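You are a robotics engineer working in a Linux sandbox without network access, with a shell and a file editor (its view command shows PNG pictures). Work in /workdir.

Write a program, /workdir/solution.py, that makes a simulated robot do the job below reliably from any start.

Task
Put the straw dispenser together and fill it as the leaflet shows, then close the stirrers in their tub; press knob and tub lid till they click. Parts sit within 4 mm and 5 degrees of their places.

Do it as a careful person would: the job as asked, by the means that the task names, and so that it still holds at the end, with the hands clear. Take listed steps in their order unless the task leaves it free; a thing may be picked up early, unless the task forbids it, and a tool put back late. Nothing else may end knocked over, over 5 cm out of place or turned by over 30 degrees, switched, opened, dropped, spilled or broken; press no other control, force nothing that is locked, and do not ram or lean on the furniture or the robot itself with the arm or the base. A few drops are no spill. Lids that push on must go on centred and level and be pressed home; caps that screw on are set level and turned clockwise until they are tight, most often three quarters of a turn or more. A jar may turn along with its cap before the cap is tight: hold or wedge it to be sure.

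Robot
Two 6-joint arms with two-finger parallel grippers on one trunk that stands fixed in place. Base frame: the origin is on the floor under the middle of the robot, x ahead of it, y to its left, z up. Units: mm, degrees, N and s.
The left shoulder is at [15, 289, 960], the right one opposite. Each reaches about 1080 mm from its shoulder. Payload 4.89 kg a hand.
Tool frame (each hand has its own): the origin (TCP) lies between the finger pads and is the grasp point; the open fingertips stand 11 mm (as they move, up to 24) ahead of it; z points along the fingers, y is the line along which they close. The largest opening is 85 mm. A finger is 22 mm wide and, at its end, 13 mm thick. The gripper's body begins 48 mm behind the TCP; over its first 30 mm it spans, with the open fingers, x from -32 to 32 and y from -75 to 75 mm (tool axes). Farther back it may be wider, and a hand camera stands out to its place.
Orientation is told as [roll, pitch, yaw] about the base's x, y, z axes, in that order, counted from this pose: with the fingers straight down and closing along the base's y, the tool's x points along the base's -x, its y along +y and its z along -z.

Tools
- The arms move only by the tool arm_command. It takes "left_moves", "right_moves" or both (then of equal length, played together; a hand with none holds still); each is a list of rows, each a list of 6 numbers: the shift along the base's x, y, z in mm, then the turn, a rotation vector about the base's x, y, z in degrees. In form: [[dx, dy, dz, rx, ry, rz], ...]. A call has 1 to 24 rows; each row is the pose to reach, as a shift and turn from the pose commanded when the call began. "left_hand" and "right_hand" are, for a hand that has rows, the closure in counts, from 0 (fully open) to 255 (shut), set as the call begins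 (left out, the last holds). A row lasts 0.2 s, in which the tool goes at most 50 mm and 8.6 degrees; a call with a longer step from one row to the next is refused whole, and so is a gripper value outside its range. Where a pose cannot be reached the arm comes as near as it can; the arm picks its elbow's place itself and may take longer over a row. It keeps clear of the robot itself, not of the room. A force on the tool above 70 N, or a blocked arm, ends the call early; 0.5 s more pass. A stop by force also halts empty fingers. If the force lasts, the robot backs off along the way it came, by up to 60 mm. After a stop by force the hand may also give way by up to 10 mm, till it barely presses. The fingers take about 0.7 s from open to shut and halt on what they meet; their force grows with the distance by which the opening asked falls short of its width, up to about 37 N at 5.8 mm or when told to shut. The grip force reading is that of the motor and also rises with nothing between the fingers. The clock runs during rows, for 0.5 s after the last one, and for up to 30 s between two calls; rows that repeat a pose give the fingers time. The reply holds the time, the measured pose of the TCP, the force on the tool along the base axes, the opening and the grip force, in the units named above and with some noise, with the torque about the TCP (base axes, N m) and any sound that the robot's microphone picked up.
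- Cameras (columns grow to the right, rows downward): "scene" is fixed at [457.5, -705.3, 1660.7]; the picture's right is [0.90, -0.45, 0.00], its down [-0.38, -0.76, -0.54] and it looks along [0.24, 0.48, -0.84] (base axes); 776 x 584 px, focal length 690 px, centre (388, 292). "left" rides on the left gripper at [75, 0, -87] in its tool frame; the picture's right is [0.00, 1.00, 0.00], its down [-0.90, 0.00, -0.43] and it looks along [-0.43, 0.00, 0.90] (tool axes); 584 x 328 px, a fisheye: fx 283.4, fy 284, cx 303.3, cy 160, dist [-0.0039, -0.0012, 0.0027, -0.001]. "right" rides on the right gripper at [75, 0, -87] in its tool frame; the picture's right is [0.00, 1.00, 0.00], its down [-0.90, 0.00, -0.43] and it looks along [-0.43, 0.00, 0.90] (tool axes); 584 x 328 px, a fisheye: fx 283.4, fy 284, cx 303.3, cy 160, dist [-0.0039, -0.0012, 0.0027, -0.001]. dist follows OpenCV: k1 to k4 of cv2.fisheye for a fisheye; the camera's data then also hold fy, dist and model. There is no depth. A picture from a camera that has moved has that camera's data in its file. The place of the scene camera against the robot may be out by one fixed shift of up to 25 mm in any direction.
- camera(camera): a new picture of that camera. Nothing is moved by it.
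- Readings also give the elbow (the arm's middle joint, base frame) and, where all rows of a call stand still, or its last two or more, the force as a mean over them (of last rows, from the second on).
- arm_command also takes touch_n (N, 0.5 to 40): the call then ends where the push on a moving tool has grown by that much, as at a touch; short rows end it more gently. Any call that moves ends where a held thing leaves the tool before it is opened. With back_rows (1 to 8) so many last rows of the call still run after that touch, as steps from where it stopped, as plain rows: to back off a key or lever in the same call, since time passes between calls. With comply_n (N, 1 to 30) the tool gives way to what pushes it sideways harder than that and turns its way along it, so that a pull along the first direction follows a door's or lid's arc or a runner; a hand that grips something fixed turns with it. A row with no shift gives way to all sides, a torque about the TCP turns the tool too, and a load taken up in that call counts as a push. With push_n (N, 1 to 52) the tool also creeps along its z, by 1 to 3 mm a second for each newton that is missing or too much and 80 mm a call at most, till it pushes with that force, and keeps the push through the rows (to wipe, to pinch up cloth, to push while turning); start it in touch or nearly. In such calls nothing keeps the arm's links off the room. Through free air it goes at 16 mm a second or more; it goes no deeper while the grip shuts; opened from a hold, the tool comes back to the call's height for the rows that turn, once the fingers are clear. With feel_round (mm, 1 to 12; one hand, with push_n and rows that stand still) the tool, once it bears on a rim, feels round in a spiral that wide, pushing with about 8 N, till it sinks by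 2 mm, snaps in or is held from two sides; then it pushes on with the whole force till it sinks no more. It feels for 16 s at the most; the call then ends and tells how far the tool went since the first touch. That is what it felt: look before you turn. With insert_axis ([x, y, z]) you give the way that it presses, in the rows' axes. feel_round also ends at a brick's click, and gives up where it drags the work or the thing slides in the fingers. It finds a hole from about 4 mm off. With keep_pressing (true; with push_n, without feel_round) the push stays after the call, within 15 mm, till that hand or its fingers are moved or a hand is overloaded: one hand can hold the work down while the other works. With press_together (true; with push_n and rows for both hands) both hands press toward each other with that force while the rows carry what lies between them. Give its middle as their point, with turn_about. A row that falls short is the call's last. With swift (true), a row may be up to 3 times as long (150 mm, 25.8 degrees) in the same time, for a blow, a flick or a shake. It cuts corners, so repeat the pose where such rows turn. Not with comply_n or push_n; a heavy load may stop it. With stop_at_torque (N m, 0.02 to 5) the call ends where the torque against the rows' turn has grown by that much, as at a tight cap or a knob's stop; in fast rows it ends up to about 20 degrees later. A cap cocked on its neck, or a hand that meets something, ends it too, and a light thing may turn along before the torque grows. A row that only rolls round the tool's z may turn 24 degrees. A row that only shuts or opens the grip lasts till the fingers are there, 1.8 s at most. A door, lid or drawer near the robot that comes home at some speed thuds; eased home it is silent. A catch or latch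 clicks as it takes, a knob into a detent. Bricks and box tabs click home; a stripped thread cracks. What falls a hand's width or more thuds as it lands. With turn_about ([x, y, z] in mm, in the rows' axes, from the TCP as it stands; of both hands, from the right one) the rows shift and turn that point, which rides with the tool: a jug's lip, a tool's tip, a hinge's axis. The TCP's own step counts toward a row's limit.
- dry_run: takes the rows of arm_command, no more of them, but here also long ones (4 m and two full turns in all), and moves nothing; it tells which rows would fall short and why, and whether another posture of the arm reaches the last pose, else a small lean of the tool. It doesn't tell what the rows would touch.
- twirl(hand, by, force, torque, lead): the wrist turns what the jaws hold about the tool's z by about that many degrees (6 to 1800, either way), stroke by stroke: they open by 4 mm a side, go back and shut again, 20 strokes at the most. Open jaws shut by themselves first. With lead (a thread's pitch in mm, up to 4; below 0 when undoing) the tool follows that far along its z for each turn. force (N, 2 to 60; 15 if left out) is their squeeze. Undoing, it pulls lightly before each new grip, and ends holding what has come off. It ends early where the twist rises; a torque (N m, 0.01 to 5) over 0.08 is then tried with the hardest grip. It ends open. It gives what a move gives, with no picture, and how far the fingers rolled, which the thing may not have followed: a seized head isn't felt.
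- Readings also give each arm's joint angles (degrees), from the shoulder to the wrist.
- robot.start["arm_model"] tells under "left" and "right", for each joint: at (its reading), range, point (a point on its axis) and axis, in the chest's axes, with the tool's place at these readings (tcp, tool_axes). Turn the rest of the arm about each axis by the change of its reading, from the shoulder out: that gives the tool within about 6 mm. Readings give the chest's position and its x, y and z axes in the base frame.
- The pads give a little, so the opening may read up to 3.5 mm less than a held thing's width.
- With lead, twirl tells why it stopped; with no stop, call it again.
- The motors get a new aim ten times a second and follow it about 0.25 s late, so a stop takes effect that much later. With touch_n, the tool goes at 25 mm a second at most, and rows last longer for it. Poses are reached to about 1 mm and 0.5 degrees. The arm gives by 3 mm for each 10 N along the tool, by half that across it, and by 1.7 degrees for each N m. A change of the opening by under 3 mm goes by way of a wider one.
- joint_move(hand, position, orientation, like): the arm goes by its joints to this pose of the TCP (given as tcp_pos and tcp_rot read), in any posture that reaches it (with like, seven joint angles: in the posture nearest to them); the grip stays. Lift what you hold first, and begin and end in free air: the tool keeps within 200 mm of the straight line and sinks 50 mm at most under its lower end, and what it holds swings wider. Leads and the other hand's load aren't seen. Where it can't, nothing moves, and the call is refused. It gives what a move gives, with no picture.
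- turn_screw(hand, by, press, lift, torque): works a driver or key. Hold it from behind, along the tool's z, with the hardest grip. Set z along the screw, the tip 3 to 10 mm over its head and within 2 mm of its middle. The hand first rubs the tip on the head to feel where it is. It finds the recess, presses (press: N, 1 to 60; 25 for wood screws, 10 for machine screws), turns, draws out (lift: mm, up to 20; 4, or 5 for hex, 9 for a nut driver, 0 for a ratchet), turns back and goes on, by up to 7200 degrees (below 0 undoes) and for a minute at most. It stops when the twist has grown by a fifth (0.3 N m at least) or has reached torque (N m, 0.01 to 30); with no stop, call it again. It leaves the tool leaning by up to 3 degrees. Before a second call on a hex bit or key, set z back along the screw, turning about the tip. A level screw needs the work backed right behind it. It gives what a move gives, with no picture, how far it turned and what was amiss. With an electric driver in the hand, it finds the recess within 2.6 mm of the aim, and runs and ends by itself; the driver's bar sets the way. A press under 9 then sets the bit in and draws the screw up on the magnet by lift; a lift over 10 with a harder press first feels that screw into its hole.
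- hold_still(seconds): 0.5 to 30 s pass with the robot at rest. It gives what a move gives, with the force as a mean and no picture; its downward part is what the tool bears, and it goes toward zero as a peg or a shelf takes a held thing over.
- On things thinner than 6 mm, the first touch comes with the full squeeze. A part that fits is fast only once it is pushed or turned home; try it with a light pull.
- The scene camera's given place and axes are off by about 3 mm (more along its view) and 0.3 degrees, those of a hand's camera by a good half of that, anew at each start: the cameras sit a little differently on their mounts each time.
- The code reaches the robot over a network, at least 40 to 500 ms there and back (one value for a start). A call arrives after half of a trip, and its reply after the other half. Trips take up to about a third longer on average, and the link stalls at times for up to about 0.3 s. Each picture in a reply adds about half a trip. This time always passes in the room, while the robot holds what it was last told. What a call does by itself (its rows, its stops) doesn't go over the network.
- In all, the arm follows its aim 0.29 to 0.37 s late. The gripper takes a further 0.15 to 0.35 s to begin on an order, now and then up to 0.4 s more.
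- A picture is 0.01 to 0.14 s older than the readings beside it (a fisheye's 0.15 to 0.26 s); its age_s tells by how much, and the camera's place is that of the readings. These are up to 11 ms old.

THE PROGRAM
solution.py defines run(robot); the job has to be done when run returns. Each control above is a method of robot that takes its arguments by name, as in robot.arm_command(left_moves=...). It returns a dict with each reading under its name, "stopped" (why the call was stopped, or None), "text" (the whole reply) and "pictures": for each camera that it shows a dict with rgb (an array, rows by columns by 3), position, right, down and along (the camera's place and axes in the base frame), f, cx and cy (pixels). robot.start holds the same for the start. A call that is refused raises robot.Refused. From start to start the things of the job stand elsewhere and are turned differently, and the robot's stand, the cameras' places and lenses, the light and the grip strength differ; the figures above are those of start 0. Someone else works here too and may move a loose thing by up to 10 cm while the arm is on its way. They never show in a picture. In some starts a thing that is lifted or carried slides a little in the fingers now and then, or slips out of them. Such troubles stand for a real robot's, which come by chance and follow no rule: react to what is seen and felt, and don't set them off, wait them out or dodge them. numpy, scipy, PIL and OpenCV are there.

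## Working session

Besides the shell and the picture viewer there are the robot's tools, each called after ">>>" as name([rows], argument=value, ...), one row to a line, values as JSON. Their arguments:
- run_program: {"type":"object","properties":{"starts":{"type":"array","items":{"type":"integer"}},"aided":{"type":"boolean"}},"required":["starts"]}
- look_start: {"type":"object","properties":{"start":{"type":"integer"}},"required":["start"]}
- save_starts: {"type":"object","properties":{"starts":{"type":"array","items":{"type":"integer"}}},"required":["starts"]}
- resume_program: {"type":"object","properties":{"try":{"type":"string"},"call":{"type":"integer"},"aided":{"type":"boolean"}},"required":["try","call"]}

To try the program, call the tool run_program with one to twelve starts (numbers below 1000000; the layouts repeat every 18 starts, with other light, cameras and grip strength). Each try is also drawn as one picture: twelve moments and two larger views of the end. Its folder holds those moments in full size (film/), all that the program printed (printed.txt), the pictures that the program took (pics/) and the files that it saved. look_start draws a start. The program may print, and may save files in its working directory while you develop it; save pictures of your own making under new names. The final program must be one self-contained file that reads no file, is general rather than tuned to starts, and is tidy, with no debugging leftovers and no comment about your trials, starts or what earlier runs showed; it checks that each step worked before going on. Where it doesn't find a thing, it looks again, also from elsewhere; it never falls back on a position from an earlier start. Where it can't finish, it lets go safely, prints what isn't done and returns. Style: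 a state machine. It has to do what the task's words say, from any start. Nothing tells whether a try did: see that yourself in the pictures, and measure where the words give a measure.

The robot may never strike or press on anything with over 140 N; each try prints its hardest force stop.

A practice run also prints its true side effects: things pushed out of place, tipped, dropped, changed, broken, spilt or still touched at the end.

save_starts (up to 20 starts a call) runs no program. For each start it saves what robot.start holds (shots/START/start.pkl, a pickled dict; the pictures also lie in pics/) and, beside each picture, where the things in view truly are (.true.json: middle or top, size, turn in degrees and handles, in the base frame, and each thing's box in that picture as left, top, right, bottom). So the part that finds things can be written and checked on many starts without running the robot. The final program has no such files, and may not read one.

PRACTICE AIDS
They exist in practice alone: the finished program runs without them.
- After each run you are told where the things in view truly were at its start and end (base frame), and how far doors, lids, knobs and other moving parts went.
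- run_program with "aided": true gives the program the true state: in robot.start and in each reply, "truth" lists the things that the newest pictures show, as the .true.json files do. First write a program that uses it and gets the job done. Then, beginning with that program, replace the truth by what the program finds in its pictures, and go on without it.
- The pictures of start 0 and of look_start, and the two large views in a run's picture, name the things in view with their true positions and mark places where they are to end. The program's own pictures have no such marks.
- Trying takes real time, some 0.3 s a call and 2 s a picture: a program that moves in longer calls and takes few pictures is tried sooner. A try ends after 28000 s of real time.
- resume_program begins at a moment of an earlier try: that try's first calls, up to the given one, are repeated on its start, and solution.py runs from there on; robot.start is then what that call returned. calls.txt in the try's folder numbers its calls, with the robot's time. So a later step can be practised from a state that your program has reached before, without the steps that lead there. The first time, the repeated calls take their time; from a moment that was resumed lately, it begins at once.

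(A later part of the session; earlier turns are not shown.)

```bash
cd /workdir && ls && ls src dev runs && wc -l src/*.py dev/*.py && cat src/10_geom.py src/20_shapes.py
```

```text
__pycache__
dev
pics
runs
shots
solution.py
src
start0
v
dev:
base.py
build.sh
e1.py
e2.py
e3.py
e4.py
e5.py
e6.py
e7.py
layouts.py
lib.py
m_case.py
m_parts.py
m_parts2.py
meas.py
mock.py
mont.py
q.py
r1.py
r2.py
sum.sh
sv.py
t1.py
t2.py
t3.py
trace.py
vis.py
x1.py

runs:
002_start0
003_start13
004_start4
005_start4
006_start4
007_start4
008_start4
009_start15
010_start15
011_start15
012_start15
013_start15
014_start18
014_start19
014_start20
014_start21
014_start22
014_start23
014_start24
014_start25
014_start26
015_start27
015_start28
015_start29
015_start30
015_start31
015_start32
015_start33
015_start34
015_start35
016_start19
016_start31
017_start19
019_start31

src:
10_geom.py
20_shapes.py
30_vision.py
40_arm.py
50_cell.py
60_parts.py
70_job.py
    88 src/10_geom.py
   284 src/20_shapes.py
   300 src/30_vision.py
   158 src/40_arm.py
   175 src/50_cell.py
   160 src/60_parts.py
   310 src/70_job.py
    73 dev/base.py
    13 dev/e1.py
    15 dev/e2.py
    27 dev/e3.py
    34 dev/e4.py
    21 dev/e5.py
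    20 dev/e6.py
    10 dev/e7.py
    28 dev/layouts.py
    51 dev/lib.py
    35 dev/m_case.py
    30 dev/m_parts.py
    42 dev/m_parts2.py
    71 dev/meas.py
    86 dev/mock.py
    14 dev/mont.py
    11 dev/q.py
    24 dev/r1.py
     9 dev/r2.py
    17 dev/sv.py
    16 dev/t1.py
    12 dev/t2.py
    13 dev/t3.py
    82 dev/trace.py
    30 dev/vis.py
   110 dev/x1.py
  2369 total
import collections
import copy
import functools
import itertools
import re

import cv2
import numpy as np
from scipy import fft
from scipy.spatial.transform import Rotation

TABLE = 740.0
BOARD = 748.0
X, Y, Z = np.eye(3)


class Trouble(Exception):
    """A step did not go as it should; the state machine decides what follows."""


# ---------------------------------------------------------------- poses (4 x 4, mm and degrees)

def shift(x=0.0, y=0.0, z=0.0):
    T = np.eye(4)
    T[:3, 3] = x, y, z
    return T


def turn(x=0.0, y=0.0, z=0.0):
    T = np.eye(4)
    T[:3, :3] = cv2.Rodrigues(np.radians([float(x), float(y), float(z)]))[0]
    return T


def twist(six):
    return shift(*six[:3]) @ turn(*six[3:])


def inv(T):
    U = np.eye(4)
    U[:3, :3] = T[:3, :3].T
    U[:3, 3] = -T[:3, :3].T @ T[:3, 3]
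    return U


def place(T, points):
    return points @ T[:3, :3].T + T[:3, 3]


def norm(v):
    return np.linalg.norm(v, axis=-1)


def unit(v):
    v = np.asarray(v, float)
    return v / (norm(v)[..., None] + 1e-12)


def step_between(A, B):
    """Shift and rotation vector, in base axes, that take pose A to pose B."""
    rotation = Rotation.from_matrix(B[:3, :3] @ A[:3, :3].T).as_rotvec(degrees=True)
    return np.r_[B[:3, 3] - A[:3, 3], rotation]


def stepped(T, step):
    U = turn(*step[3:]) @ T
    U[:3, 3] = T[:3, 3] + step[:3]
    return U


def apart(A, B):
    step = step_between(A, B)
    return norm(step[:3]), norm(step[3:])


def heading(T):
    return np.degrees(np.arctan2(T[1, 0], T[0, 0]))


def lean(T):
    return np.degrees(np.arccos(np.clip(T[2, 2], -1, 1)))


def raised(T, height):
    return shift(z=height) @ T


DOWN = turn(y=180)


# ---------------------------------------------------------------- what the things look like
# An outline is a table with a row for each edge point: its place, the edge's direction,
# a point on the inner side, and the colour step expected inwards (zero: any step will do).

ANY = (0.0, 0.0, 0.0)
DARK = (-0.15, -0.65, -0.2)
LIGHT = (0.4, 0.3, 0.3)
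RED = (1.0, -0.5, -0.5)
YELLOW = (0.5, 0.5, -1.0)
TEAL = (-1.0, 0.3, 0.3)


def edge_rows(points, directions, inside, colour):
    rows = np.empty((len(points), 12))
    rows[:, :3], rows[:, 3:6], rows[:, 6:9], rows[:, 9:] = points, directions, inside, colour
    return rows


def line(a, b, colour=ANY, inwards=(0, 0, 0), pitch=5.0):
    a, b = np.array(a, float), np.array(b, float)
    count = max(2, int(norm(b - a) / pitch))
    points = a + (b - a) * ((np.arange(count) + 1) / (count + 1))[:, None]
    return edge_rows(points, unit(b - a), points + inwards, colour)


def circle(centre, radius, axis=Z, colour=ANY, pitch=3.0):
    u = unit(np.cross(axis, Y))
    v = np.cross(axis, u)
    angle = np.linspace(0, 2 * np.pi, max(12, int(2 * np.pi * radius / pitch)), endpoint=False)[:, None]
    points = centre + radius * (np.cos(angle) * u + np.sin(angle) * v)
    return edge_rows(points, np.cos(angle) * v - np.sin(angle) * u, centre, colour)


def barrel(a, b, radius, eye, colour=ANY, radius_b=None, pitch=4.0, ends=(True, True)):
    """Silhouette of a cylinder or cone from a to b."""
    a, b = np.array(a, float), np.array(b, float)
    radius_b = radius_b or radius
    axis = unit(b - a)
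    slope = (radius_b - radius) / norm(b - a)
    along = (eye - a) @ axis
    across = eye - a - along * axis
    edges = [np.empty((0, 12))]
    cos = (radius + slope * along) / (norm(across) + 1e-6)
    if abs(cos) < 1:
        for side in (1, -1):
            out = cos * unit(across) + side * np.sqrt(1 - cos * cos) * np.cross(axis, unit(across))
            edges.append(line(a + radius * out, b + radius_b * out, colour, -out, pitch))
    for centre, r, sign, wanted in ((a, radius, -1, ends[0]), (b, radius_b, 1, ends[1])):
        if wanted:
            rim = circle(centre, r, axis, colour, min(pitch, 3.0))
            wall_seen = np.sum((unit(rim[:, :3] - centre) - slope * axis) * (eye - rim[:, :3]), 1) > 0
            rim[:, 6:9] = (a + b) / 2
            edges.append(rim[wall_seen != (sign * (eye - centre) @ axis > 0)])
    return np.vstack(edges)


def block(low, high, eye, colour=ANY, pitch=5.0, corner=0.0):
    """Silhouette of a box."""
    bounds = np.array([low, high], float)
    seen = np.array([eye < bounds[0], eye > bounds[1]])
    edges = [np.empty((0, 12))]
    for k, m, n in itertools.product(range(3), range(2), range(2)):
        i, j = (k + 1) % 3, (k + 2) % 3
        if seen[m, i] != seen[n, j] and bounds[1, k] - bounds[0, k] > 2 * corner + 2:
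            ends, inwards = np.empty((2, 3)), np.zeros(3)
            ends[:, k], ends[:, i], ends[:, j] = bounds[:, k] + [corner, -corner], bounds[m, i], bounds[n, j]
            inwards[i], inwards[j] = 1 - 2 * m, 1 - 2 * n
            edges.append(line(*ends, colour, inwards, pitch))
    return np.vstack(edges)


def case_outline(eye):
    """Origin: on the table under the middle of the roller; x to the knob, y to the back."""
    edges = [line([-208, y, 6], [121, y, 6], pitch=7) for y in (-63.3, 61.9)]
    edges += [line([x, -63, 6], [x, 62, 6]) for x in (-208.8, 121.3)]
    edges += [line([-112, y, 124.5], [112, y, 124.5], pitch=7) for y in (52.7, 54.9)]
    edges += [circle([-173, 13, 37], r, pitch=5) for r in (24.1, 26.1)]
    edges.append(line([-112, 52.7, 77.8], [112, 52.7, 77.8], DARK, -Y - Z))
    if eye[1] > 16 - 0.55 * (eye[2] - 57):
        edges.append(line([-112, 16, 57], [112, 16, 57], DARK, Y))
    for side in (1, -1):
        mirror = np.array([side, 1, 1])
        pieces = [([112, 16, 57], [112, 52.7, 77.8], DARK, -side * X), ([118, 54.9, 6], [118, 54.9, 124.5])]
        for x in (112, 118):
            pieces += [([x, 8.5, 124.5], [x, 53, 124.5]), ([x, -26, 124.5], [x, -8.5, 124.5]),
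                       ([x, -27.8, 6], [x, -27.8, 123]), ([x, -4.45, 41], [x, -4.45, 117]),
                       ([x, 4.45, 41], [x, 4.45, 117])]
        pieces += [([112, y, 124.5], [118, y, 124.5], ANY, (0, 0, 0), 1.5) for y in (-8.5, 8.5)]
        for y, out in ((-23.4, -1), (-11.8, 1)):
            x = 112 if (eye[1] - y) * out > 0 else 108
            pieces.append(([x, y, 38], [x, y, 117], DARK, -out * Y))
        edges += [line(mirror * a, mirror * b, *rest) for a, b, *rest in pieces]
    return np.vstack(edges)


def case_solids():
    solids = [((-208.8, -63.3, 0), (121.3, 61.9, 8)), ((-118, 52.7, 0), (118, 54.9, 124.5))]
    for x, channel in ((-118, -112), (112, 108)):
        solids += [((x, -27.8, 0), (x + 6, -4.5, 124)), ((x, 4.5, 0), (x + 6, 54.9, 124.5)),
                   ((x, -5, 0), (x + 6, 5, 40.4)), ((channel, -23.4, 36), (channel + 4, -11.8, 118))]
    ramp = shift(0, 16, 57) @ turn(x=29.5)
    return solids + [((-112, 0, -6), (112, 42, 0), ramp), ((-191, -5, 0), (-155, 31, 37))]


def trough_outline(eye):
    return block((-103.5, -28.2, 0.5), (103.5, 28.2, 16.5), eye, DARK, corner=6)


def roller_outline(eye):
    return np.vstack([barrel(-108 * X, 108 * X, 14.8, eye, DARK, pitch=5),
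                      barrel(113 * X, 121 * X, 3.9, eye, ANY, pitch=3, ends=(False, False)),
                      barrel(-121 * X, -113 * X, 3.9, eye, ANY, pitch=3, ends=(False, False))])


def long_axle_outline(eye):
    """Only a view from abeam tells it from the edge of the board."""
    rows = barrel(120 * X, 131 * X, 3.9, eye, LIGHT, pitch=1, ends=(False, False))
    return rows if abs(eye[0]) < 140 else rows[:0]


def knob_outline(eye):
    """The bore opens towards -x."""
    edges = [barrel(-6.6 * X, 7.4 * X, 15, eye, RED, pitch=2)]
    for x in (-6.6, 7.4):
        rim = circle(x * X, 15, X, RED, 2)
        rim[:, 6:9] = rim[:, :3] * [0, 1, 1]
        faces = np.sum(rim[:, 6:9] * (eye - rim[:, :3]), 1) > 0
        edges = [edges[0][np.abs(edges[0][:, 0] - x) > 0.01]] + edges[1:] + [rim[faces]]
    if unit(eye + 11.6 * X)[0] < -0.3:
        edges.append(circle(-11.6 * X, 4.6, X, DARK, 1.5))
    dark = barrel(-11.6 * X, 11 * X, 15, eye, DARK, pitch=2.5)
    return np.vstack(edges + [dark[np.abs(dark[:, 0] - 0.4) > 8]])


def window_outline(eye):
    return block((-99.7, -2.9, 72), (99.7, 2.9, 83), eye, DARK, pitch=3)


def straw_outline(eye):
    return barrel(-98.5 * X, 98.5 * X, 5, eye, YELLOW)


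def cover_outline(eye):
    edges = [barrel(35 * Z, 46 * Z, 11.8, eye, DARK, pitch=1.5)]
    across = np.linspace(-0.9, 0.9, 19)
    for side in (1, -1):
        low = 0 if eye[1] * side > 46 else 11.5
        edges.append(line([-121, 46 * side, low], [121, 46 * side, low]))
        arch = np.c_[np.full(19, 121.5 * side), 46 * across, 25 - 13.5 * across ** 2]
        edges.append(edge_rows(arch, unit(np.c_[0 * across, np.full(19, 46), -27 * across]), 0, ANY))
        if eye[0] * side > 122:
            edges.append(line([121.5 * side, -46, 0], [121.5 * side, 46, 0]))
    return np.vstack(edges)


def tub_outline(eye):
    return np.vstack([barrel(0 * Z, 114 * Z, 20.7, eye, radius_b=25.2, ends=(False, False)),
                      circle(118 * Z, 25.8, pitch=2), circle(0.5 * Z, 20.7, pitch=4)])


def bundle_outline(eye):
    rows = barrel(18 * Z, 114 * Z, 11.8, eye, RED, pitch=2.5, ends=(False, True))
    return rows[(rows[:, 2] < 40) | (rows[:, 2] > 74)]


def lid_outline(eye):
    return circle(12 * Z, 29.2, Z, LIGHT)


def board_outline(eye):
    return block((-159.5, -134.5, 0.5), (159.5, 134.5, 7.5), eye, TEAL, pitch=8, corner=6)


def leaflet_outline(eye):
    """Origin: the middle of its foot; x away from the robot."""
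    top = np.array([138.0, 0, 263])
    edges = [line(-210 * Y + Z, 210 * Y + Z), line(top - 210 * Y, top + 210 * Y)]
    return np.vstack(edges + [line(y * Y, top + y * Y) for y in (-210, 210)])


def box(low, high, frame=np.eye(4)):
    """A solid: the pose of its middle and its half sizes."""
    low, high = np.array(low, float), np.array(high, float)
    return frame @ shift(*(low + high) / 2), (high - low) / 2


def round_solids(radius, low, high, frame=np.eye(4)):
    half = 0.92 * radius, 0.39 * radius
    return [((-half[0], -half[1], low), (half[0], half[1], high), frame @ turn(z=angle)) for angle in (0, 45, 90, 135)]


def wire(solids, pitch):
    """Points along the edges of solids."""
    points = []
    for frame, half in solids:
        for k, a, b in itertools.product(range(3), (-1, 1), (-1, 1)):
            run = np.linspace(-1, 1, int(2 * half[k] / pitch) + 2)
            points.append(place(frame, np.roll(np.c_[run, a + 0 * run, b + 0 * run], k, 1) * half))
    return np.unique(np.vstack(points).round(1), axis=0)


def moved(T, solids):
    return [(T @ frame, half) for frame, half in solids]


def gap(these, those, enough=30.0):
    """A lower bound on the distance between two sets of solids, by separating axes."""
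    (A, a), (B, b) = ([np.array(column) for column in zip(*solids)] for solids in (these, those))
    offset = B[None, :, :3, 3] - A[:, None, :3, 3]
    A, B = A[:, :3, :3].transpose(0, 2, 1), B[:, :3, :3].transpose(0, 2, 1)
    extent = (np.abs(A) * a[..., None]).sum(1)[:, None] + (np.abs(B) * b[..., None]).sum(1)
    i, j = np.nonzero((np.abs(offset) - extent).max(-1) < enough)
    axes = np.concatenate([A[i], B[j], unit(np.cross(A[i, :, None], B[j, None]).reshape(-1, 9, 3))], 1)
    spans = np.concatenate([A[i] * a[i, :, None], B[j] * b[j, :, None]], 1)
    distance = np.abs(axes @ offset[i, j, :, None])[..., 0] - np.abs(axes @ spans.transpose(0, 2, 1)).sum(-1)
    return distance.max(1).min(initial=enough)


class Shape:
    """levels: heights at which its origin may rest. play: how far a first sighting may be off in each freedom.
    period: the turn about z after which it is the same (0: round). two_ended: it looks much the same turned about.
    telltale: a piece of its outline that only one of its ends has."""

    def __init__(self, outline, solids, levels, play, period=360, two_ended=False, telltale=None, hides_itself=False):
        self.outline, self.solids = outline, [box(*solid) for solid in solids]
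        self.levels, self.play = levels, np.array(play, float)
        self.period, self.two_ended, self.telltale = period, two_ended, telltale
        self.hiders = self.solids if hides_itself else []
        self.corners = wire(self.solids, 500)
        self.middle = (self.corners.min(0) + self.corners.max(0)) / 2
        self.radius = norm(self.corners[:, :2]).max()


def gap_between(A, B, shape):
    """How far apart two poses of a shape are at its rim, leaving out turns that do not show."""
    period = 180 if shape.two_ended else shape.period or 1e-6
    turned = abs((heading(A) - heading(B) + period / 2) % period - period / 2)
    return norm((A - B)[:2, 3]) + np.radians(turned) * shape.radius


LYING = turn(y=90)
FLAT = (4, 4, 0, 0, 0, 2)
SHAPES = {
    "case": Shape(case_outline, case_solids(), [TABLE], FLAT, hides_itself=True),
    "trough": Shape(trough_outline, [((-104, -29, 0), (104, 29, 2)), ((-104, -29, 0), (104, -26, 17)),
                                     ((-104, 26, 0), (104, 29, 17)), ((-104, -29, 0), (-101, 29, 17)),
                                     ((101, -29, 0), (104, 29, 17))], [TABLE + 5], (4, 4, 3, 4, 4, 3), 180),
    "roller": Shape(roller_outline, round_solids(15, -108, 108, LYING) + [((-122, -3, -3), (134, 3, 3))],
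                    [BOARD + 19, BOARD + 11], (4, 4, 2, 0, 1, 3), two_ended=True, telltale=long_axle_outline),
    "knob": Shape(knob_outline, round_solids(15, -12, 12, LYING), [BOARD + 16.5, TABLE + 15], (4, 4, 1, 0, 1, 10),
                  two_ended=True),
    "window": Shape(window_outline, [((-111, -1.5, 0), (111, 1.5, 83)), ((-100, -3, 72), (100, 3, 83))],
                    [BOARD + 1], (4, 4, 1.5, 0.3, 0.3, 3), 180),
    "straw": Shape(straw_outline, round_solids(5, -98.5, 98.5, LYING), [BOARD + 19, BOARD + 1], (4, 4, 3, 0, 1, 3), 180),
    "cover": Shape(cover_outline, [((-121.5, -46, 0), (121.5, 46, 13)), ((-121.5, -36, 0), (121.5, 36, 19)),
                                   ((-121.5, -22, 0), (121.5, 22, 24.5))] + round_solids(12, 35, 46),
                   [TABLE + 6], (4, 4, 3, 4, 4, 4), 180),
    "tub": Shape(tub_outline, round_solids(23, 0, 60) + round_solids(26, 60, 118), [BOARD], (4, 4, 2, 0.5, 0.5, 0), 0),
    "bundle": Shape(bundle_outline, round_solids(12, 0, 114), [BOARD + 1], (4, 4, 1.5, 0.5, 0.5, 0), 0),
    "lid": Shape(lid_outline, round_solids(29.5, 0, 12), [TABLE + 6], (4, 4, 3, 8, 8, 0), 0),
    "board": Shape(board_outline, [((-160, -135, 0), (160, 135, 8))], [TABLE], FLAT, 180),
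    "leaflet": Shape(leaflet_outline, [((0, -212, 0), (60, 212, 299), turn(y=27.7))], [TABLE], FLAT),
}


def fingertip(opening):
    """How far the fingertips stand ahead of the TCP."""
    return np.sqrt(57.2 ** 2 - (opening / 2 - 5.5) ** 2) - 32.7


@functools.lru_cache(None)
def hand_solids(opening):
    """The gripper in its tool frame."""
    pad, tip = opening / 2, fingertip(opening)
    link = np.degrees(np.arcsin((pad - 5.5) / 57.2))
    finger = [((-11, pad, tip - 38), (11, pad + 6.5, tip)), ((-11, pad + 6, tip - 40), (11, pad + 13, tip - 6)),
              ((-13, pad + 2, tip - 57), (13, pad + 31, tip - 41)), ((-13, 59, -93), (13, 76, -35)),
              ((-19, -7, -6), (19, 7, 58), shift(0, 13, -81) @ turn(x=-link))]
    solids = [box(*b) for b in finger]
    body = [((-16, -22, -100), (16, 22, -49)), ((-20, -60, -100), (20, 60, -75)), ((-55, -18, -122), (-30, 18, -83)),
            ((-14, -17, -27), (14, 17, -1), shift(75, 0, -87) @ turn(y=-25.5))]
    return solids + moved(turn(z=180), solids) + [box(*b) for b in body + round_solids(38, -145, -99)]
```

```bash
cd /workdir && cat src/30_vision.py src/40_arm.py
```

```text
# ---------------------------------------------------------------- seeing

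def sample(image, uv):
    uv = (uv - 0.5).astype(np.float32)
    return cv2.remap(image, uv[..., 0], uv[..., 1], cv2.INTER_LINEAR, borderMode=cv2.BORDER_REPLICATE)


def hidden(points, eye, solids):
    """Which points have one of the solids between them and the eye."""
    if not solids:
        return np.zeros(len(points), bool)
    frames, halves = (np.array(column) for column in zip(*solids))
    start = frames[:, :3, :3].transpose(0, 2, 1) @ (np.c_[points.T, eye] - frames[:, :3, 3:])
    start, ray, halves = start[..., :-1], start[..., -1:] - start[..., :-1] + 1e-9, halves[..., None] - 0.6
    enter, leave = (-halves - start) / ray, (halves - start) / ray
    near, far = np.minimum(enter, leave).max(1), np.maximum(enter, leave).min(1)
    return np.any((far > np.maximum(near, 0)) & (near < 1), 0)


class Lens:
    """What is learnt about a hand camera: the colour of white and the error of its mount."""

    def __init__(self):
        self.white = None
        self.mount = np.zeros(6)
        self.certainty = np.diag(1 / np.array([2, 2, 2, 0.25, 0.25, 0.25]) ** 2)


class View:
    """A hand camera's picture, with the parts that the gripper hides masked."""

    def __init__(self, picture, lens, tool, opening, others=()):
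        self.lens, self.tool, self.others = lens, tool, list(others)
        self.given = shift(*picture["position"])
        self.given[:3, :3] = np.c_[picture["right"], picture["down"], picture["along"]]
        self.focal = np.array([picture["f"], picture.get("fy", picture["f"])])
        self.centre = np.array([picture["cx"], picture["cy"]])
        self.dist = np.r_[np.asarray(picture["dist"])[::-1], 1]
        rgb = picture["rgb"].astype(np.float32)
        self.free = self.unmasked(rgb.shape[:2], opening)
        if lens.white is None:
            pixels = rgb[self.free > 0]
            low, high = np.percentile(pixels.sum(1), [72, 92])
            lens.white = np.median(pixels[(pixels.sum(1) >= low) & (pixels.sum(1) <= high)], 0)
        self.image = cv2.GaussianBlur(rgb / lens.white, (0, 0), 0.6)

    @property
    def frame(self):
        return self.given @ twist(self.lens.mount)

    def project(self, points):
        local = place(inv(self.frame), points)
        radius = np.hypot(local[..., 0], local[..., 1]) + 1e-9
        angle = np.minimum(np.arctan2(radius, local[..., 2]), 1.5)
        return self.centre + self.focal * local[..., :2] * (angle * np.polyval(self.dist, angle ** 2) / radius)[..., None]

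    def unmasked(self, size, opening):
        rows, columns = np.mgrid[:size[0], :size[1]]
        free = (norm((np.dstack([columns, rows]) - self.centre) / self.focal) < 0.97).astype(np.uint8)
        for solid in hand_solids(opening)[:11]:
            uv = self.project(place(self.tool, wire([solid], 12)))
            cv2.fillConvexPoly(free, cv2.convexHull(uv.astype(np.int32)), 0)
        return cv2.erode(free, np.ones((11, 11), np.uint8), borderValue=0).astype(np.float32)

    def displaced(self, T):
        """The same camera, moved by T."""
        view = copy.copy(self)
        view.given, view.tool = T @ self.given, T @ self.tool
        return view

    def edges(self, shape, T, blockers=(), outline=None):
        """The outline of a shape at pose T as far as this view can show it, in base coordinates."""
        eye = self.frame[:3, 3]
        rows = (outline or shape.outline)(place(inv(T), eye))
        if not len(rows):
            return rows
        rows = np.c_[place(T, rows[:, :3]), rows[:, 3:6] @ T[:3, :3].T, place(T, rows[:, 6:9]), rows[:, 9:]]
        solids = list(blockers) + self.others + moved(T, shape.hiders)
        clear = sample(self.free, self.project(rows[None, :, :3]))[0] > 0.9
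        end_on = norm(np.cross(rows[:, 3:6], unit(rows[:, :3] - eye))) < 0.25
        return rows[clear & ~end_on & ~hidden(rows[:, :3], eye, solids)]

    def normals(self, rows):
        """Picture points of edge rows with their tangents and inward normals."""
        uv = self.project(rows[..., :3])
        tangent = unit(self.project(rows[..., :3] + 0.1 * rows[..., 3:6]) - uv)
        normal = tangent[..., ::-1] * [-1, 1]
        inwards = np.sum((self.project(rows[..., :3] + 0.1 * unit(rows[..., 6:9] - rows[..., :3])) - uv) * normal, -1)
        return uv, tangent, normal * np.where(inwards < 0, -1, 1)[..., None]

    def leverage(self, rows, frame):
        """By how many pixels each edge point moves along its normal for the six freedoms of a frame."""
        uv, _, normal = self.normals(rows)
        slope = np.stack([np.sum((self.project(rows[:, :3] + 0.1 * e) - uv) * normal, 1) for e in np.eye(3)], 1) * 10
        torque = np.radians(np.cross(rows[:, :3] - frame[:3, 3], slope))
        return np.c_[slope @ frame[:3, :3], torque @ frame[:3, :3]]


def response(step, colour):
    """How well steps in the picture agree with the expected colour steps."""
    return np.where(np.any(colour != 0, -1), np.sum(step * colour, -1), norm(step) / np.sqrt(3))


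def tinted(pixels, colour):
    """How far (0 to 1) pixels have the colour that is expected on the inner side of their edge."""
    excess = np.where(colour.max(-1) < 0, 0.62 - pixels.max(-1), np.sum((pixels - 0.5) * colour, -1))
    return np.where(colour.any(-1), np.clip(excess / 0.14, 0, 1), 1)


def match_edges(view, rows, reach):
    """For each edge point the offset, in pixels along its normal, of the likeliest step, and its strength."""
    uv, tangent, normal = view.normals(rows)
    offsets = np.arange(-reach - 1, reach + 1.01, 0.25)
    across = uv[:, None] + offsets[:, None] * normal[:, None]
    profile = np.mean([sample(view.image, across + k * tangent[:, None]) for k in (-1.5, 0, 1.5)], 0)
    slope = response(profile[:, 4:] - profile[:, :-4], rows[:, None, 9:]) / (0.3 + 0.7 * profile.mean((1, 2))[:, None])
    offsets = offsets[3:-3]
    before, here, after = slope[:, :-2], slope[:, 1:-1], slope[:, 2:]
    peak = (here >= after) & (here > before) & (here > 0.012)
    merit = np.where(peak, np.sqrt(np.abs(here)) * np.exp(-(offsets / reach) ** 2), 0)
    best = np.arange(len(rows)), merit.argmax(1)
    offset = offsets[best[1]] + 0.125 * (before - after)[best] / np.minimum((before - 2 * here + after)[best], -1e-9)
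    return uv, normal, np.where(peak[best], offset, reach), np.where(peak[best], here[best], 0)


class Fit:
    """A pose, and the share of the outline that the pictures bear out."""

    def __init__(self, pose, agreeing, count):
        self.pose, self.share, self.merit = pose, agreeing / (count + 3), agreeing - 0.4 * count


CLOSE = (5, 3.5, 2.5, 2, 1.5, 1.5)
ROUGH = (8, 5, 3.5, 2.5, 2, 2)


def refine(shape, guess, views, play, blockers=(), reaches=CLOSE, pivot=np.eye(4), start=None, calibrate=False):
    """Fit a shape's pose to the edges in some views. play: how far each of its six freedoms, taken about the
    pivot, may be off. With calibrate, the mounts of the cameras are fitted along with it."""
    lenses = list({id(view.lens): view.lens for view in views}.values()) if calibrate else []
    mounts = [lens.mount.copy() for lens in lenses]
    prior = np.zeros((6 + 6 * len(lenses),) * 2)
    prior[:6, :6] = np.diag(1 / np.maximum(play, 1e-3) ** 2)
    for k, lens in enumerate(lenses, 1):
        prior[6 * k:6 * k + 6, 6 * k:6 * k + 6] = lens.certainty
    T = guess if start is None else start
    for reach in reaches:
        errors = [step_between(np.eye(4), inv(guess @ pivot) @ T @ pivot)] + [a.mount - b for a, b in zip(lenses, mounts)]
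        information, pull, agreeing, count = prior.copy(), -prior @ np.concatenate(errors), 0, 0
        for view in views:
            rows = view.edges(shape, T, blockers)
            if not len(rows):
                continue
            uv, normal, offset, strength = match_edges(view, rows, reach)
            jacobian = np.hstack([view.leverage(rows, T @ pivot)]
                                 + [-view.leverage(rows, view.frame) * (lens is view.lens) for lens in lenses])
            weight = np.minimum(strength / 0.06, 1) / (1 + (offset / (0.3 * reach)) ** 2)
            information += jacobian.T @ (jacobian * weight[:, None])
            pull += jacobian.T @ (offset * weight)
            tint = tinted(sample(view.image, (uv + (offset[:, None] + 2) * normal)[None])[0], rows[:, 9:])
            agreeing += np.sum((np.abs(offset) < 0.7 * reach) * np.minimum(strength / 0.025, 1) * tint)
            count += len(rows)
        change = np.linalg.solve(information, pull)
        T = T @ pivot @ twist(change[:6]) @ inv(pivot)
        for k, lens in enumerate(lenses, 1):
            lens.mount = lens.mount + change[6 * k:6 * k + 6]
    covariance = np.linalg.inv(information)
    for k, lens in enumerate(lenses, 1):
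        lens.certainty = np.linalg.inv(covariance[6 * k:6 * k + 6, 6 * k:6 * k + 6])
    return Fit(T, agreeing, count)


def evidence(shape, T, views, blockers):
    """How clearly the views show the piece that tells one end of a shape from the other."""
    total = 0
    for view in views if shape.telltale else ():
        rows = view.edges(shape, T, blockers, shape.telltale)
        if len(rows):
            _, _, offset, strength = match_edges(view, rows, 2.5)
            total += np.sum(np.minimum(strength, 0.2) * (np.abs(offset) < 1.5))
    return total


def refine_either_way(shape, guess, views, blockers=(), reaches=CLOSE):
    fit = refine(shape, guess, views, shape.play, blockers, reaches)
    if not shape.two_ended:
        return fit
    turned = refine(shape, fit.pose @ turn(z=180), views, shape.play, blockers, reaches)
    return max(fit, turned, key=lambda way: way.merit + 100 * evidence(shape, way.pose, views, blockers))


def scatter(shape, guess, views, play, blockers=(), pivot=np.eye(4)):
    """Try many poses around a guess, closing in on the one whose outline lies best on edges."""
    random = np.random.default_rng(0)
    best, play, frame = np.zeros(6), np.asarray(play, float), guess @ pivot
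    for width, blur, tries in ((1.0, 4.0, 1500), (0.35, 2.5, 500), (0.15, 1.5, 400), (0.06, 1.0, 300)):
        trials = best + random.normal(size=(tries, 6)) * play * width
        trials[0] = best
        spin = frame[:3, :3] @ Rotation.from_rotvec(trials[:, 3:], degrees=True).as_matrix()
        origin, back = place(frame, trials[:, :3])[:, None], inv(frame @ twist(best))
        score = -0.02 * np.sum((trials / np.maximum(play, 1e-3)) ** 2, 1)
        for view in views:
            rows = view.edges(shape, frame @ twist(best) @ inv(pivot), blockers)
            rows = rows[::len(rows) // 90 + 1]
            if not len(rows):
                continue
            local = place(back, rows[:, :3]), rows[:, 3:6] @ back[:3, :3].T, place(back, rows[:, 6:9])
            points, directions, inside = (vectors @ spin.transpose(0, 2, 1) for vectors in local)
            uv, _, normal = view.normals(np.concatenate([points + origin, directions, inside + origin], -1))
            image = cv2.GaussianBlur(view.image, (0, 0), 0.6 * blur)
            inner, outer = sample(image, uv + blur * normal), sample(image, uv - blur * normal)
            contrast = response(inner - outer, rows[:, 9:]) / (0.3 + 0.35 * (inner + outer).mean(-1))
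            score += np.mean(np.tanh(contrast / 0.25) * sample(view.free, uv), 1) / len(views)
        best = trials[score.argmax()]
    return frame @ twist(best) @ inv(pivot)


def track(shape, guess, views, play, leeway, blockers=(), pivot=np.eye(4)):
    """Fit a shape at its expected pose, or within the wider leeway where that agrees clearly better."""
    near = refine(shape, guess, views, play, blockers, pivot=pivot)
    start = scatter(shape, guess, views, leeway, blockers, pivot)
    far = refine(shape, guess, views, leeway, blockers, pivot=pivot, start=start)
    return far if far.share > near.share + 0.08 else near


def search(shape, views, height, region, attitude=np.eye(4), yaws=None, keep=3, cell=2.5):
    """Look for a shape anywhere in a region (x0, x1, y0, y1), its origin at the given height.
    The outline is slid over views from above; returns (score, pose), the best first."""
    rows = shape.outline(place(inv(attitude), 2000 * Z))
    points, inside = place(attitude, rows[:, :3]), place(attitude, rows[:, 6:9])
    normal = np.cross(rows[:, 3:6] @ attitude[:3, :3].T, Z)
    level = norm(normal) > 0.4
    normal = unit(normal) * np.where(np.sum(normal * (inside - points), 1) < 0, -1, 1)[:, None]
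    points, normal, colours = points[level], normal[level], rows[level, 9:]
    radius = norm(points[:, :2]).max()
    low = np.array(region[::2]) - radius - 4 * cell
    size = [fft.next_fast_len(int(n)) for n in (np.array(region[1::2]) + radius + 4 * cell - low) / cell]
    ground = np.stack(np.meshgrid(*(a + cell * np.arange(n) for a, n in zip(low, size)), indexing="ij"), -1)
    kinds = np.c_[np.round(points[:, 2] / max(12, np.ptp(points[:, 2]) / 8)), colours]
    layers = []
    for kind in np.unique(kinds, axis=0):
        members = (kinds == kind).all(1)
        plane = np.dstack([ground, np.full(size, height + points[members, 2].mean())])
        total, weights = 0, 1e-3
        for view in views:
            uv = view.project(plane)
            flat = cv2.GaussianBlur(sample(view.image, uv), (0, 0), 0.8)
            dx, dy = np.gradient(flat, axis=(0, 1))
            gradient = (dx + 1j * dy) / (0.3 + 0.7 * flat.mean(-1, keepdims=True))
            if kind[1:].any():
                field = gradient @ kind[1:]
                field *= cv2.dilate(tinted(flat, kind[1:]), np.ones((5, 5))) / (np.abs(field) + 0.05)
            else:
                field = np.mean(gradient ** 2, -1)
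                field = field / (np.abs(field) + 0.02 ** 2)
            ray = view.frame[:3, 3] - plane
            weight = sample(view.free, uv) * (np.abs(ray[..., 2]) / norm(ray)) ** 6
            total, weights = total + weight * field, weights + weight
        layers.append((members, 1 if kind[1:].any() else 2, fft.fft2((total / weights).astype(np.complex64))))
    if yaws is None:
        yaws = np.arange(0, 180 if shape.two_ended else max(shape.period, 1), np.degrees(min(2.2 * cell / radius, 0.2)))
    best, best_yaw = np.full(size, -1.0), np.zeros(size)
    for yaw in yaws:
        spin, spectrum = np.exp(1j * np.radians(yaw)), 0
        for members, power, layer in layers:
            spots = (points[members, 0] + 1j * points[members, 1]) * spin / cell
            kernel = np.zeros(size, np.complex64)
            np.add.at(kernel, (np.round(spots.real).astype(int), np.round(spots.imag).astype(int)),
                      ((normal[members, 0] + 1j * normal[members, 1]) * spin) ** power)
            spectrum = spectrum + layer * fft.fft2(kernel).conj()
        score = fft.ifft2(spectrum).real / len(points)
        best_yaw[score > best] = yaw
        best = np.maximum(best, score)
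    best[((ground < region[::2]) | (ground > region[1::2])).any(-1)] = -1
    found = []
    for _ in range(keep):
        peak = np.unravel_index(best.argmax(), size)
        T = shift(*ground[peak], height) @ turn(z=best_yaw[peak]) @ attitude
        found.append((best[peak], T))
        offset = (ground - ground[peak]) @ turn(z=best_yaw[peak])[:2, :2]
        best[(np.abs(offset) < np.maximum(0.9 * np.abs(points[:, :2]).max(0), 9)).all(-1)] = -1
    return found


def find(shape, views, region, blockers=(), keep=4, yaws=None):
    """Fits of a shape at different places in a region that no blocker takes up, the most convincing first."""
    fits = []
    for level in shape.levels:
        for score, T in search(shape, views, level, region, yaws=yaws, keep=keep, cell=2.5 if shape.radius < 150 else 4):
            fit = refine_either_way(shape, T, views, blockers, ROUGH)
            if not blockers or gap(moved(fit.pose, shape.solids), blockers) > -6:
                fits.append((fit.share + 0.7 * score, fit))
    distinct = []
    for _, fit in sorted(fits, key=lambda pair: -pair[0]):
        level_with = (moved(raised(other.pose, fit.pose[2, 3] - other.pose[2, 3]), shape.solids) for other in distinct)
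        if all(gap(moved(fit.pose, shape.solids), solids) > 3 for solids in level_with):
            distinct.append(fit)
    return distinct


# ---------------------------------------------------------------- arms

JOINT_RANGE = np.array([[-170, 170], [-95, 112], [14, 164], [-66, 273], [20, 160], [-175, 175]], float)
SHOULDER = np.array([60.0, -420.0, 960.0])
MIRRORS = {"right": np.eye(4), "left": np.diag([1.0, -1, 1, 1])}


def joints_for(side, T):
    """Joint angles (elbow up, wrist over the tool) for a tool pose; None out of reach."""
    T = MIRRORS[side] @ T
    x, z = T[:3, 0], T[:3, 2]
    wrist = T[:3, 3] - 242 * z - SHOULDER
    distance = np.hypot(*wrist[:2])
    if distance < 200:
        return None
    pan = np.arctan2(wrist[1], wrist[0]) - np.arcsin(134 / distance)
    ahead, aside = np.array([np.cos(pan), np.sin(pan), 0]), np.array([-np.sin(pan), np.cos(pan), 0])
    link = unit(np.cross(z, aside))
    out, up = (wrist - 100 * link) @ ahead, (wrist - 100 * link)[2]
    cos = (out ** 2 + up ** 2 - 425 ** 2 - 392 ** 2) / (2 * 425 * 392)
    if abs(cos) > 1:
        return None
    elbow = np.arccos(cos)
    lift = np.arctan2(out, up) - np.arctan2(392 * np.sin(elbow), 425 + 392 * cos)
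    q = np.degrees([pan, lift, elbow, lift + elbow + np.arctan2(link[2], link @ ahead),
                    np.arccos(z @ aside), np.arctan2(np.cross(x, link) @ z, -link @ x)])
    return q if np.all((q > JOINT_RANGE[:, 0] + 2) & (q < JOINT_RANGE[:, 1] - 2)) else None


def arm_frames(side, q):
    """Frames at the elbow, the three wrist joints and the tool."""
    elbow = shift(*SHOULDER) @ turn(z=q[0]) @ turn(y=q[1]) @ shift(0, 7, 425)
    first = elbow @ turn(y=q[2]) @ shift(z=392)
    second = first @ turn(y=-q[3]) @ shift(y=127)
    third = second @ shift(x=100) @ turn(x=90 - q[4])
    tool = third @ turn(z=-q[5]) @ shift(z=-242) @ DOWN
    return [MIRRORS[side] @ frame @ MIRRORS[side] for frame in (elbow, first, second, third, tool)]


def arm_solids(side, q):
    """Solids that hold the upper arm, the forearm and the wrist."""
    elbow, first, second, third, _ = arm_frames(side, q)
    out = MIRRORS[side][1, 1]
    return [box((-58, -115 + 75 * out, -270), (58, 115 + 75 * out, 58), elbow),
            box((-45, -45, -392), (45, 45, 0), first), box((-44, -60 + 25 * out, -44), (44, 60 + 25 * out, 44), first),
            box((-58, -44, -44), (58, 44, 44), second), box((-42, -42, -100), (42, 42, 58), third)]


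def paced(poses, speed, spin=7.0):
    """Rows along a chain of poses: at most speed mm and spin degrees each, easing in and out."""
    steps = [step_between(a, b) for a, b in zip(poses, poses[1:])]
    lengths = np.array([max(norm(s[:3]) / speed, norm(s[3:]) / spin) + 1e-6 for s in steps])
    marks = np.r_[0, np.cumsum(lengths)]
    count = int(np.ceil(marks[-1])) + (2 if speed > 12 and marks[-1] > 0.5 else 0)
    rates = np.minimum(1, np.minimum(np.arange(count) + 1, count - np.arange(count)) / 3 + (speed <= 12))
    while rates.sum() < marks[-1]:
        rates = np.insert(rates, count // 2, 1)
    rows = []
    for mark in np.cumsum(rates) / rates.sum() * marks[-1]:
        k = min(np.searchsorted(marks, mark) - 1, len(steps) - 1)
        rows.append(stepped(poses[k], steps[k] * (mark - marks[k]) / lengths[k]))
    return rows


class Arm:
    """One arm with its gripper and camera."""

    def __init__(self, cell, side):
        self.cell, self.side = cell, side
        self.lens = Lens()
        self.aim = self.tool
        self.load = None            # name of the held thing
        self.grasp = None           # the tool's pose in that thing's frame
        self.open_view = None       # some view with the fingers open, to plan others by

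    def reading(self, name):
        return self.cell.readings[f"{self.side}_{name}"]

    @property
    def tool(self):
        T = shift(*self.reading("tcp_pos"))
        T[:3, :3] = Rotation.from_euler("xyz", self.reading("tcp_rot"), degrees=True).as_matrix()
        return T @ DOWN

    @property
    def opening(self):
        return float(np.clip(self.reading("opening"), 0, 85))

    @property
    def joints(self):
        return np.delete(self.reading("joint angles"), 2)

    @property
    def force(self):
        return np.array(self.cell.readings.get(f"{self.side}_mean force", self.reading("ft_force")))

    @property
    def held(self):
        """The pose of the held thing."""
        return self.tool @ inv(self.grasp)

    @property
    def carried(self):
        """The solids of the held thing in the tool's frame."""
        return moved(inv(self.grasp), shape_of(self.load).solids) if self.load else []

    @property
    def solids(self):
        return moved(self.tool, hand_solids(round(self.opening))) + arm_solids(self.side, self.joints)

    def send(self, poses, width=None, **options):
        """One call. Returns why it was cut short, or None."""
        options[f"{self.side}_moves"] = [step_between(self.aim, T).tolist() for T in poses]
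        if width is not None:
            options[f"{self.side}_hand"] = int(np.clip(round(255 - 3 * width), 0, 255))
        reply = self.cell.call("arm_command", **options)
        short = "short" in reply["text"] and not reply["stopped"]
        self.aim = self.tool if reply["stopped"] or short else poses[-1]
        return reply["stopped"] or ("fell short" if short else None)

    def follow(self, poses, speed=45, spin=7.0, width=None, rest=1):
        rows = paced([self.aim] + poses, speed, spin)
        rows += rows[-1:] * rest
        for k in range(0, len(rows), 24):
            stopped = self.send(rows[k:k + 24], width)
            if stopped:
                raise Trouble(f"the {self.side} arm was stopped: {stopped}")

    def settle(self, T):
        """Go to a pose close by, and trim the aim if the tool comes to rest well off it."""
        for _ in range(3):
            self.follow([T], 12, rest=2)
            error = step_between(self.tool, T)
            if np.abs(error[:3]).max() < 0.65 and np.abs(error[3:]).max() < 0.4:
                break
            self.aim = stepped(T, -0.6 * error)

    def feel(self, T, force, speed=5):
        """Go straight to T, but stop at a touch. Returns how much of the way is left."""
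        way = unit(T[:3, 3] - self.aim[:3, 3])
        rows = paced([self.aim, T], speed) + [T] * 2
        stopped = any(self.send(rows[k:k + 24], touch_n=force) for k in range(0, len(rows), 24))
        left = float((T[:3, 3] - self.tool[:3, 3]) @ way)
        if stopped:
            self.aim = shift(*-left * way) @ T
        return left

    def grip(self, width):
        self.send([self.aim] * 3, width)

    def look(self):
        picture = self.cell.robot.camera(camera=self.side)["pictures"][self.side]
        view = View(picture, self.lens, self.tool, round(self.opening), self.cell.other(self).solids)
        if self.opening > 80:
            self.open_view = view
        return view
```

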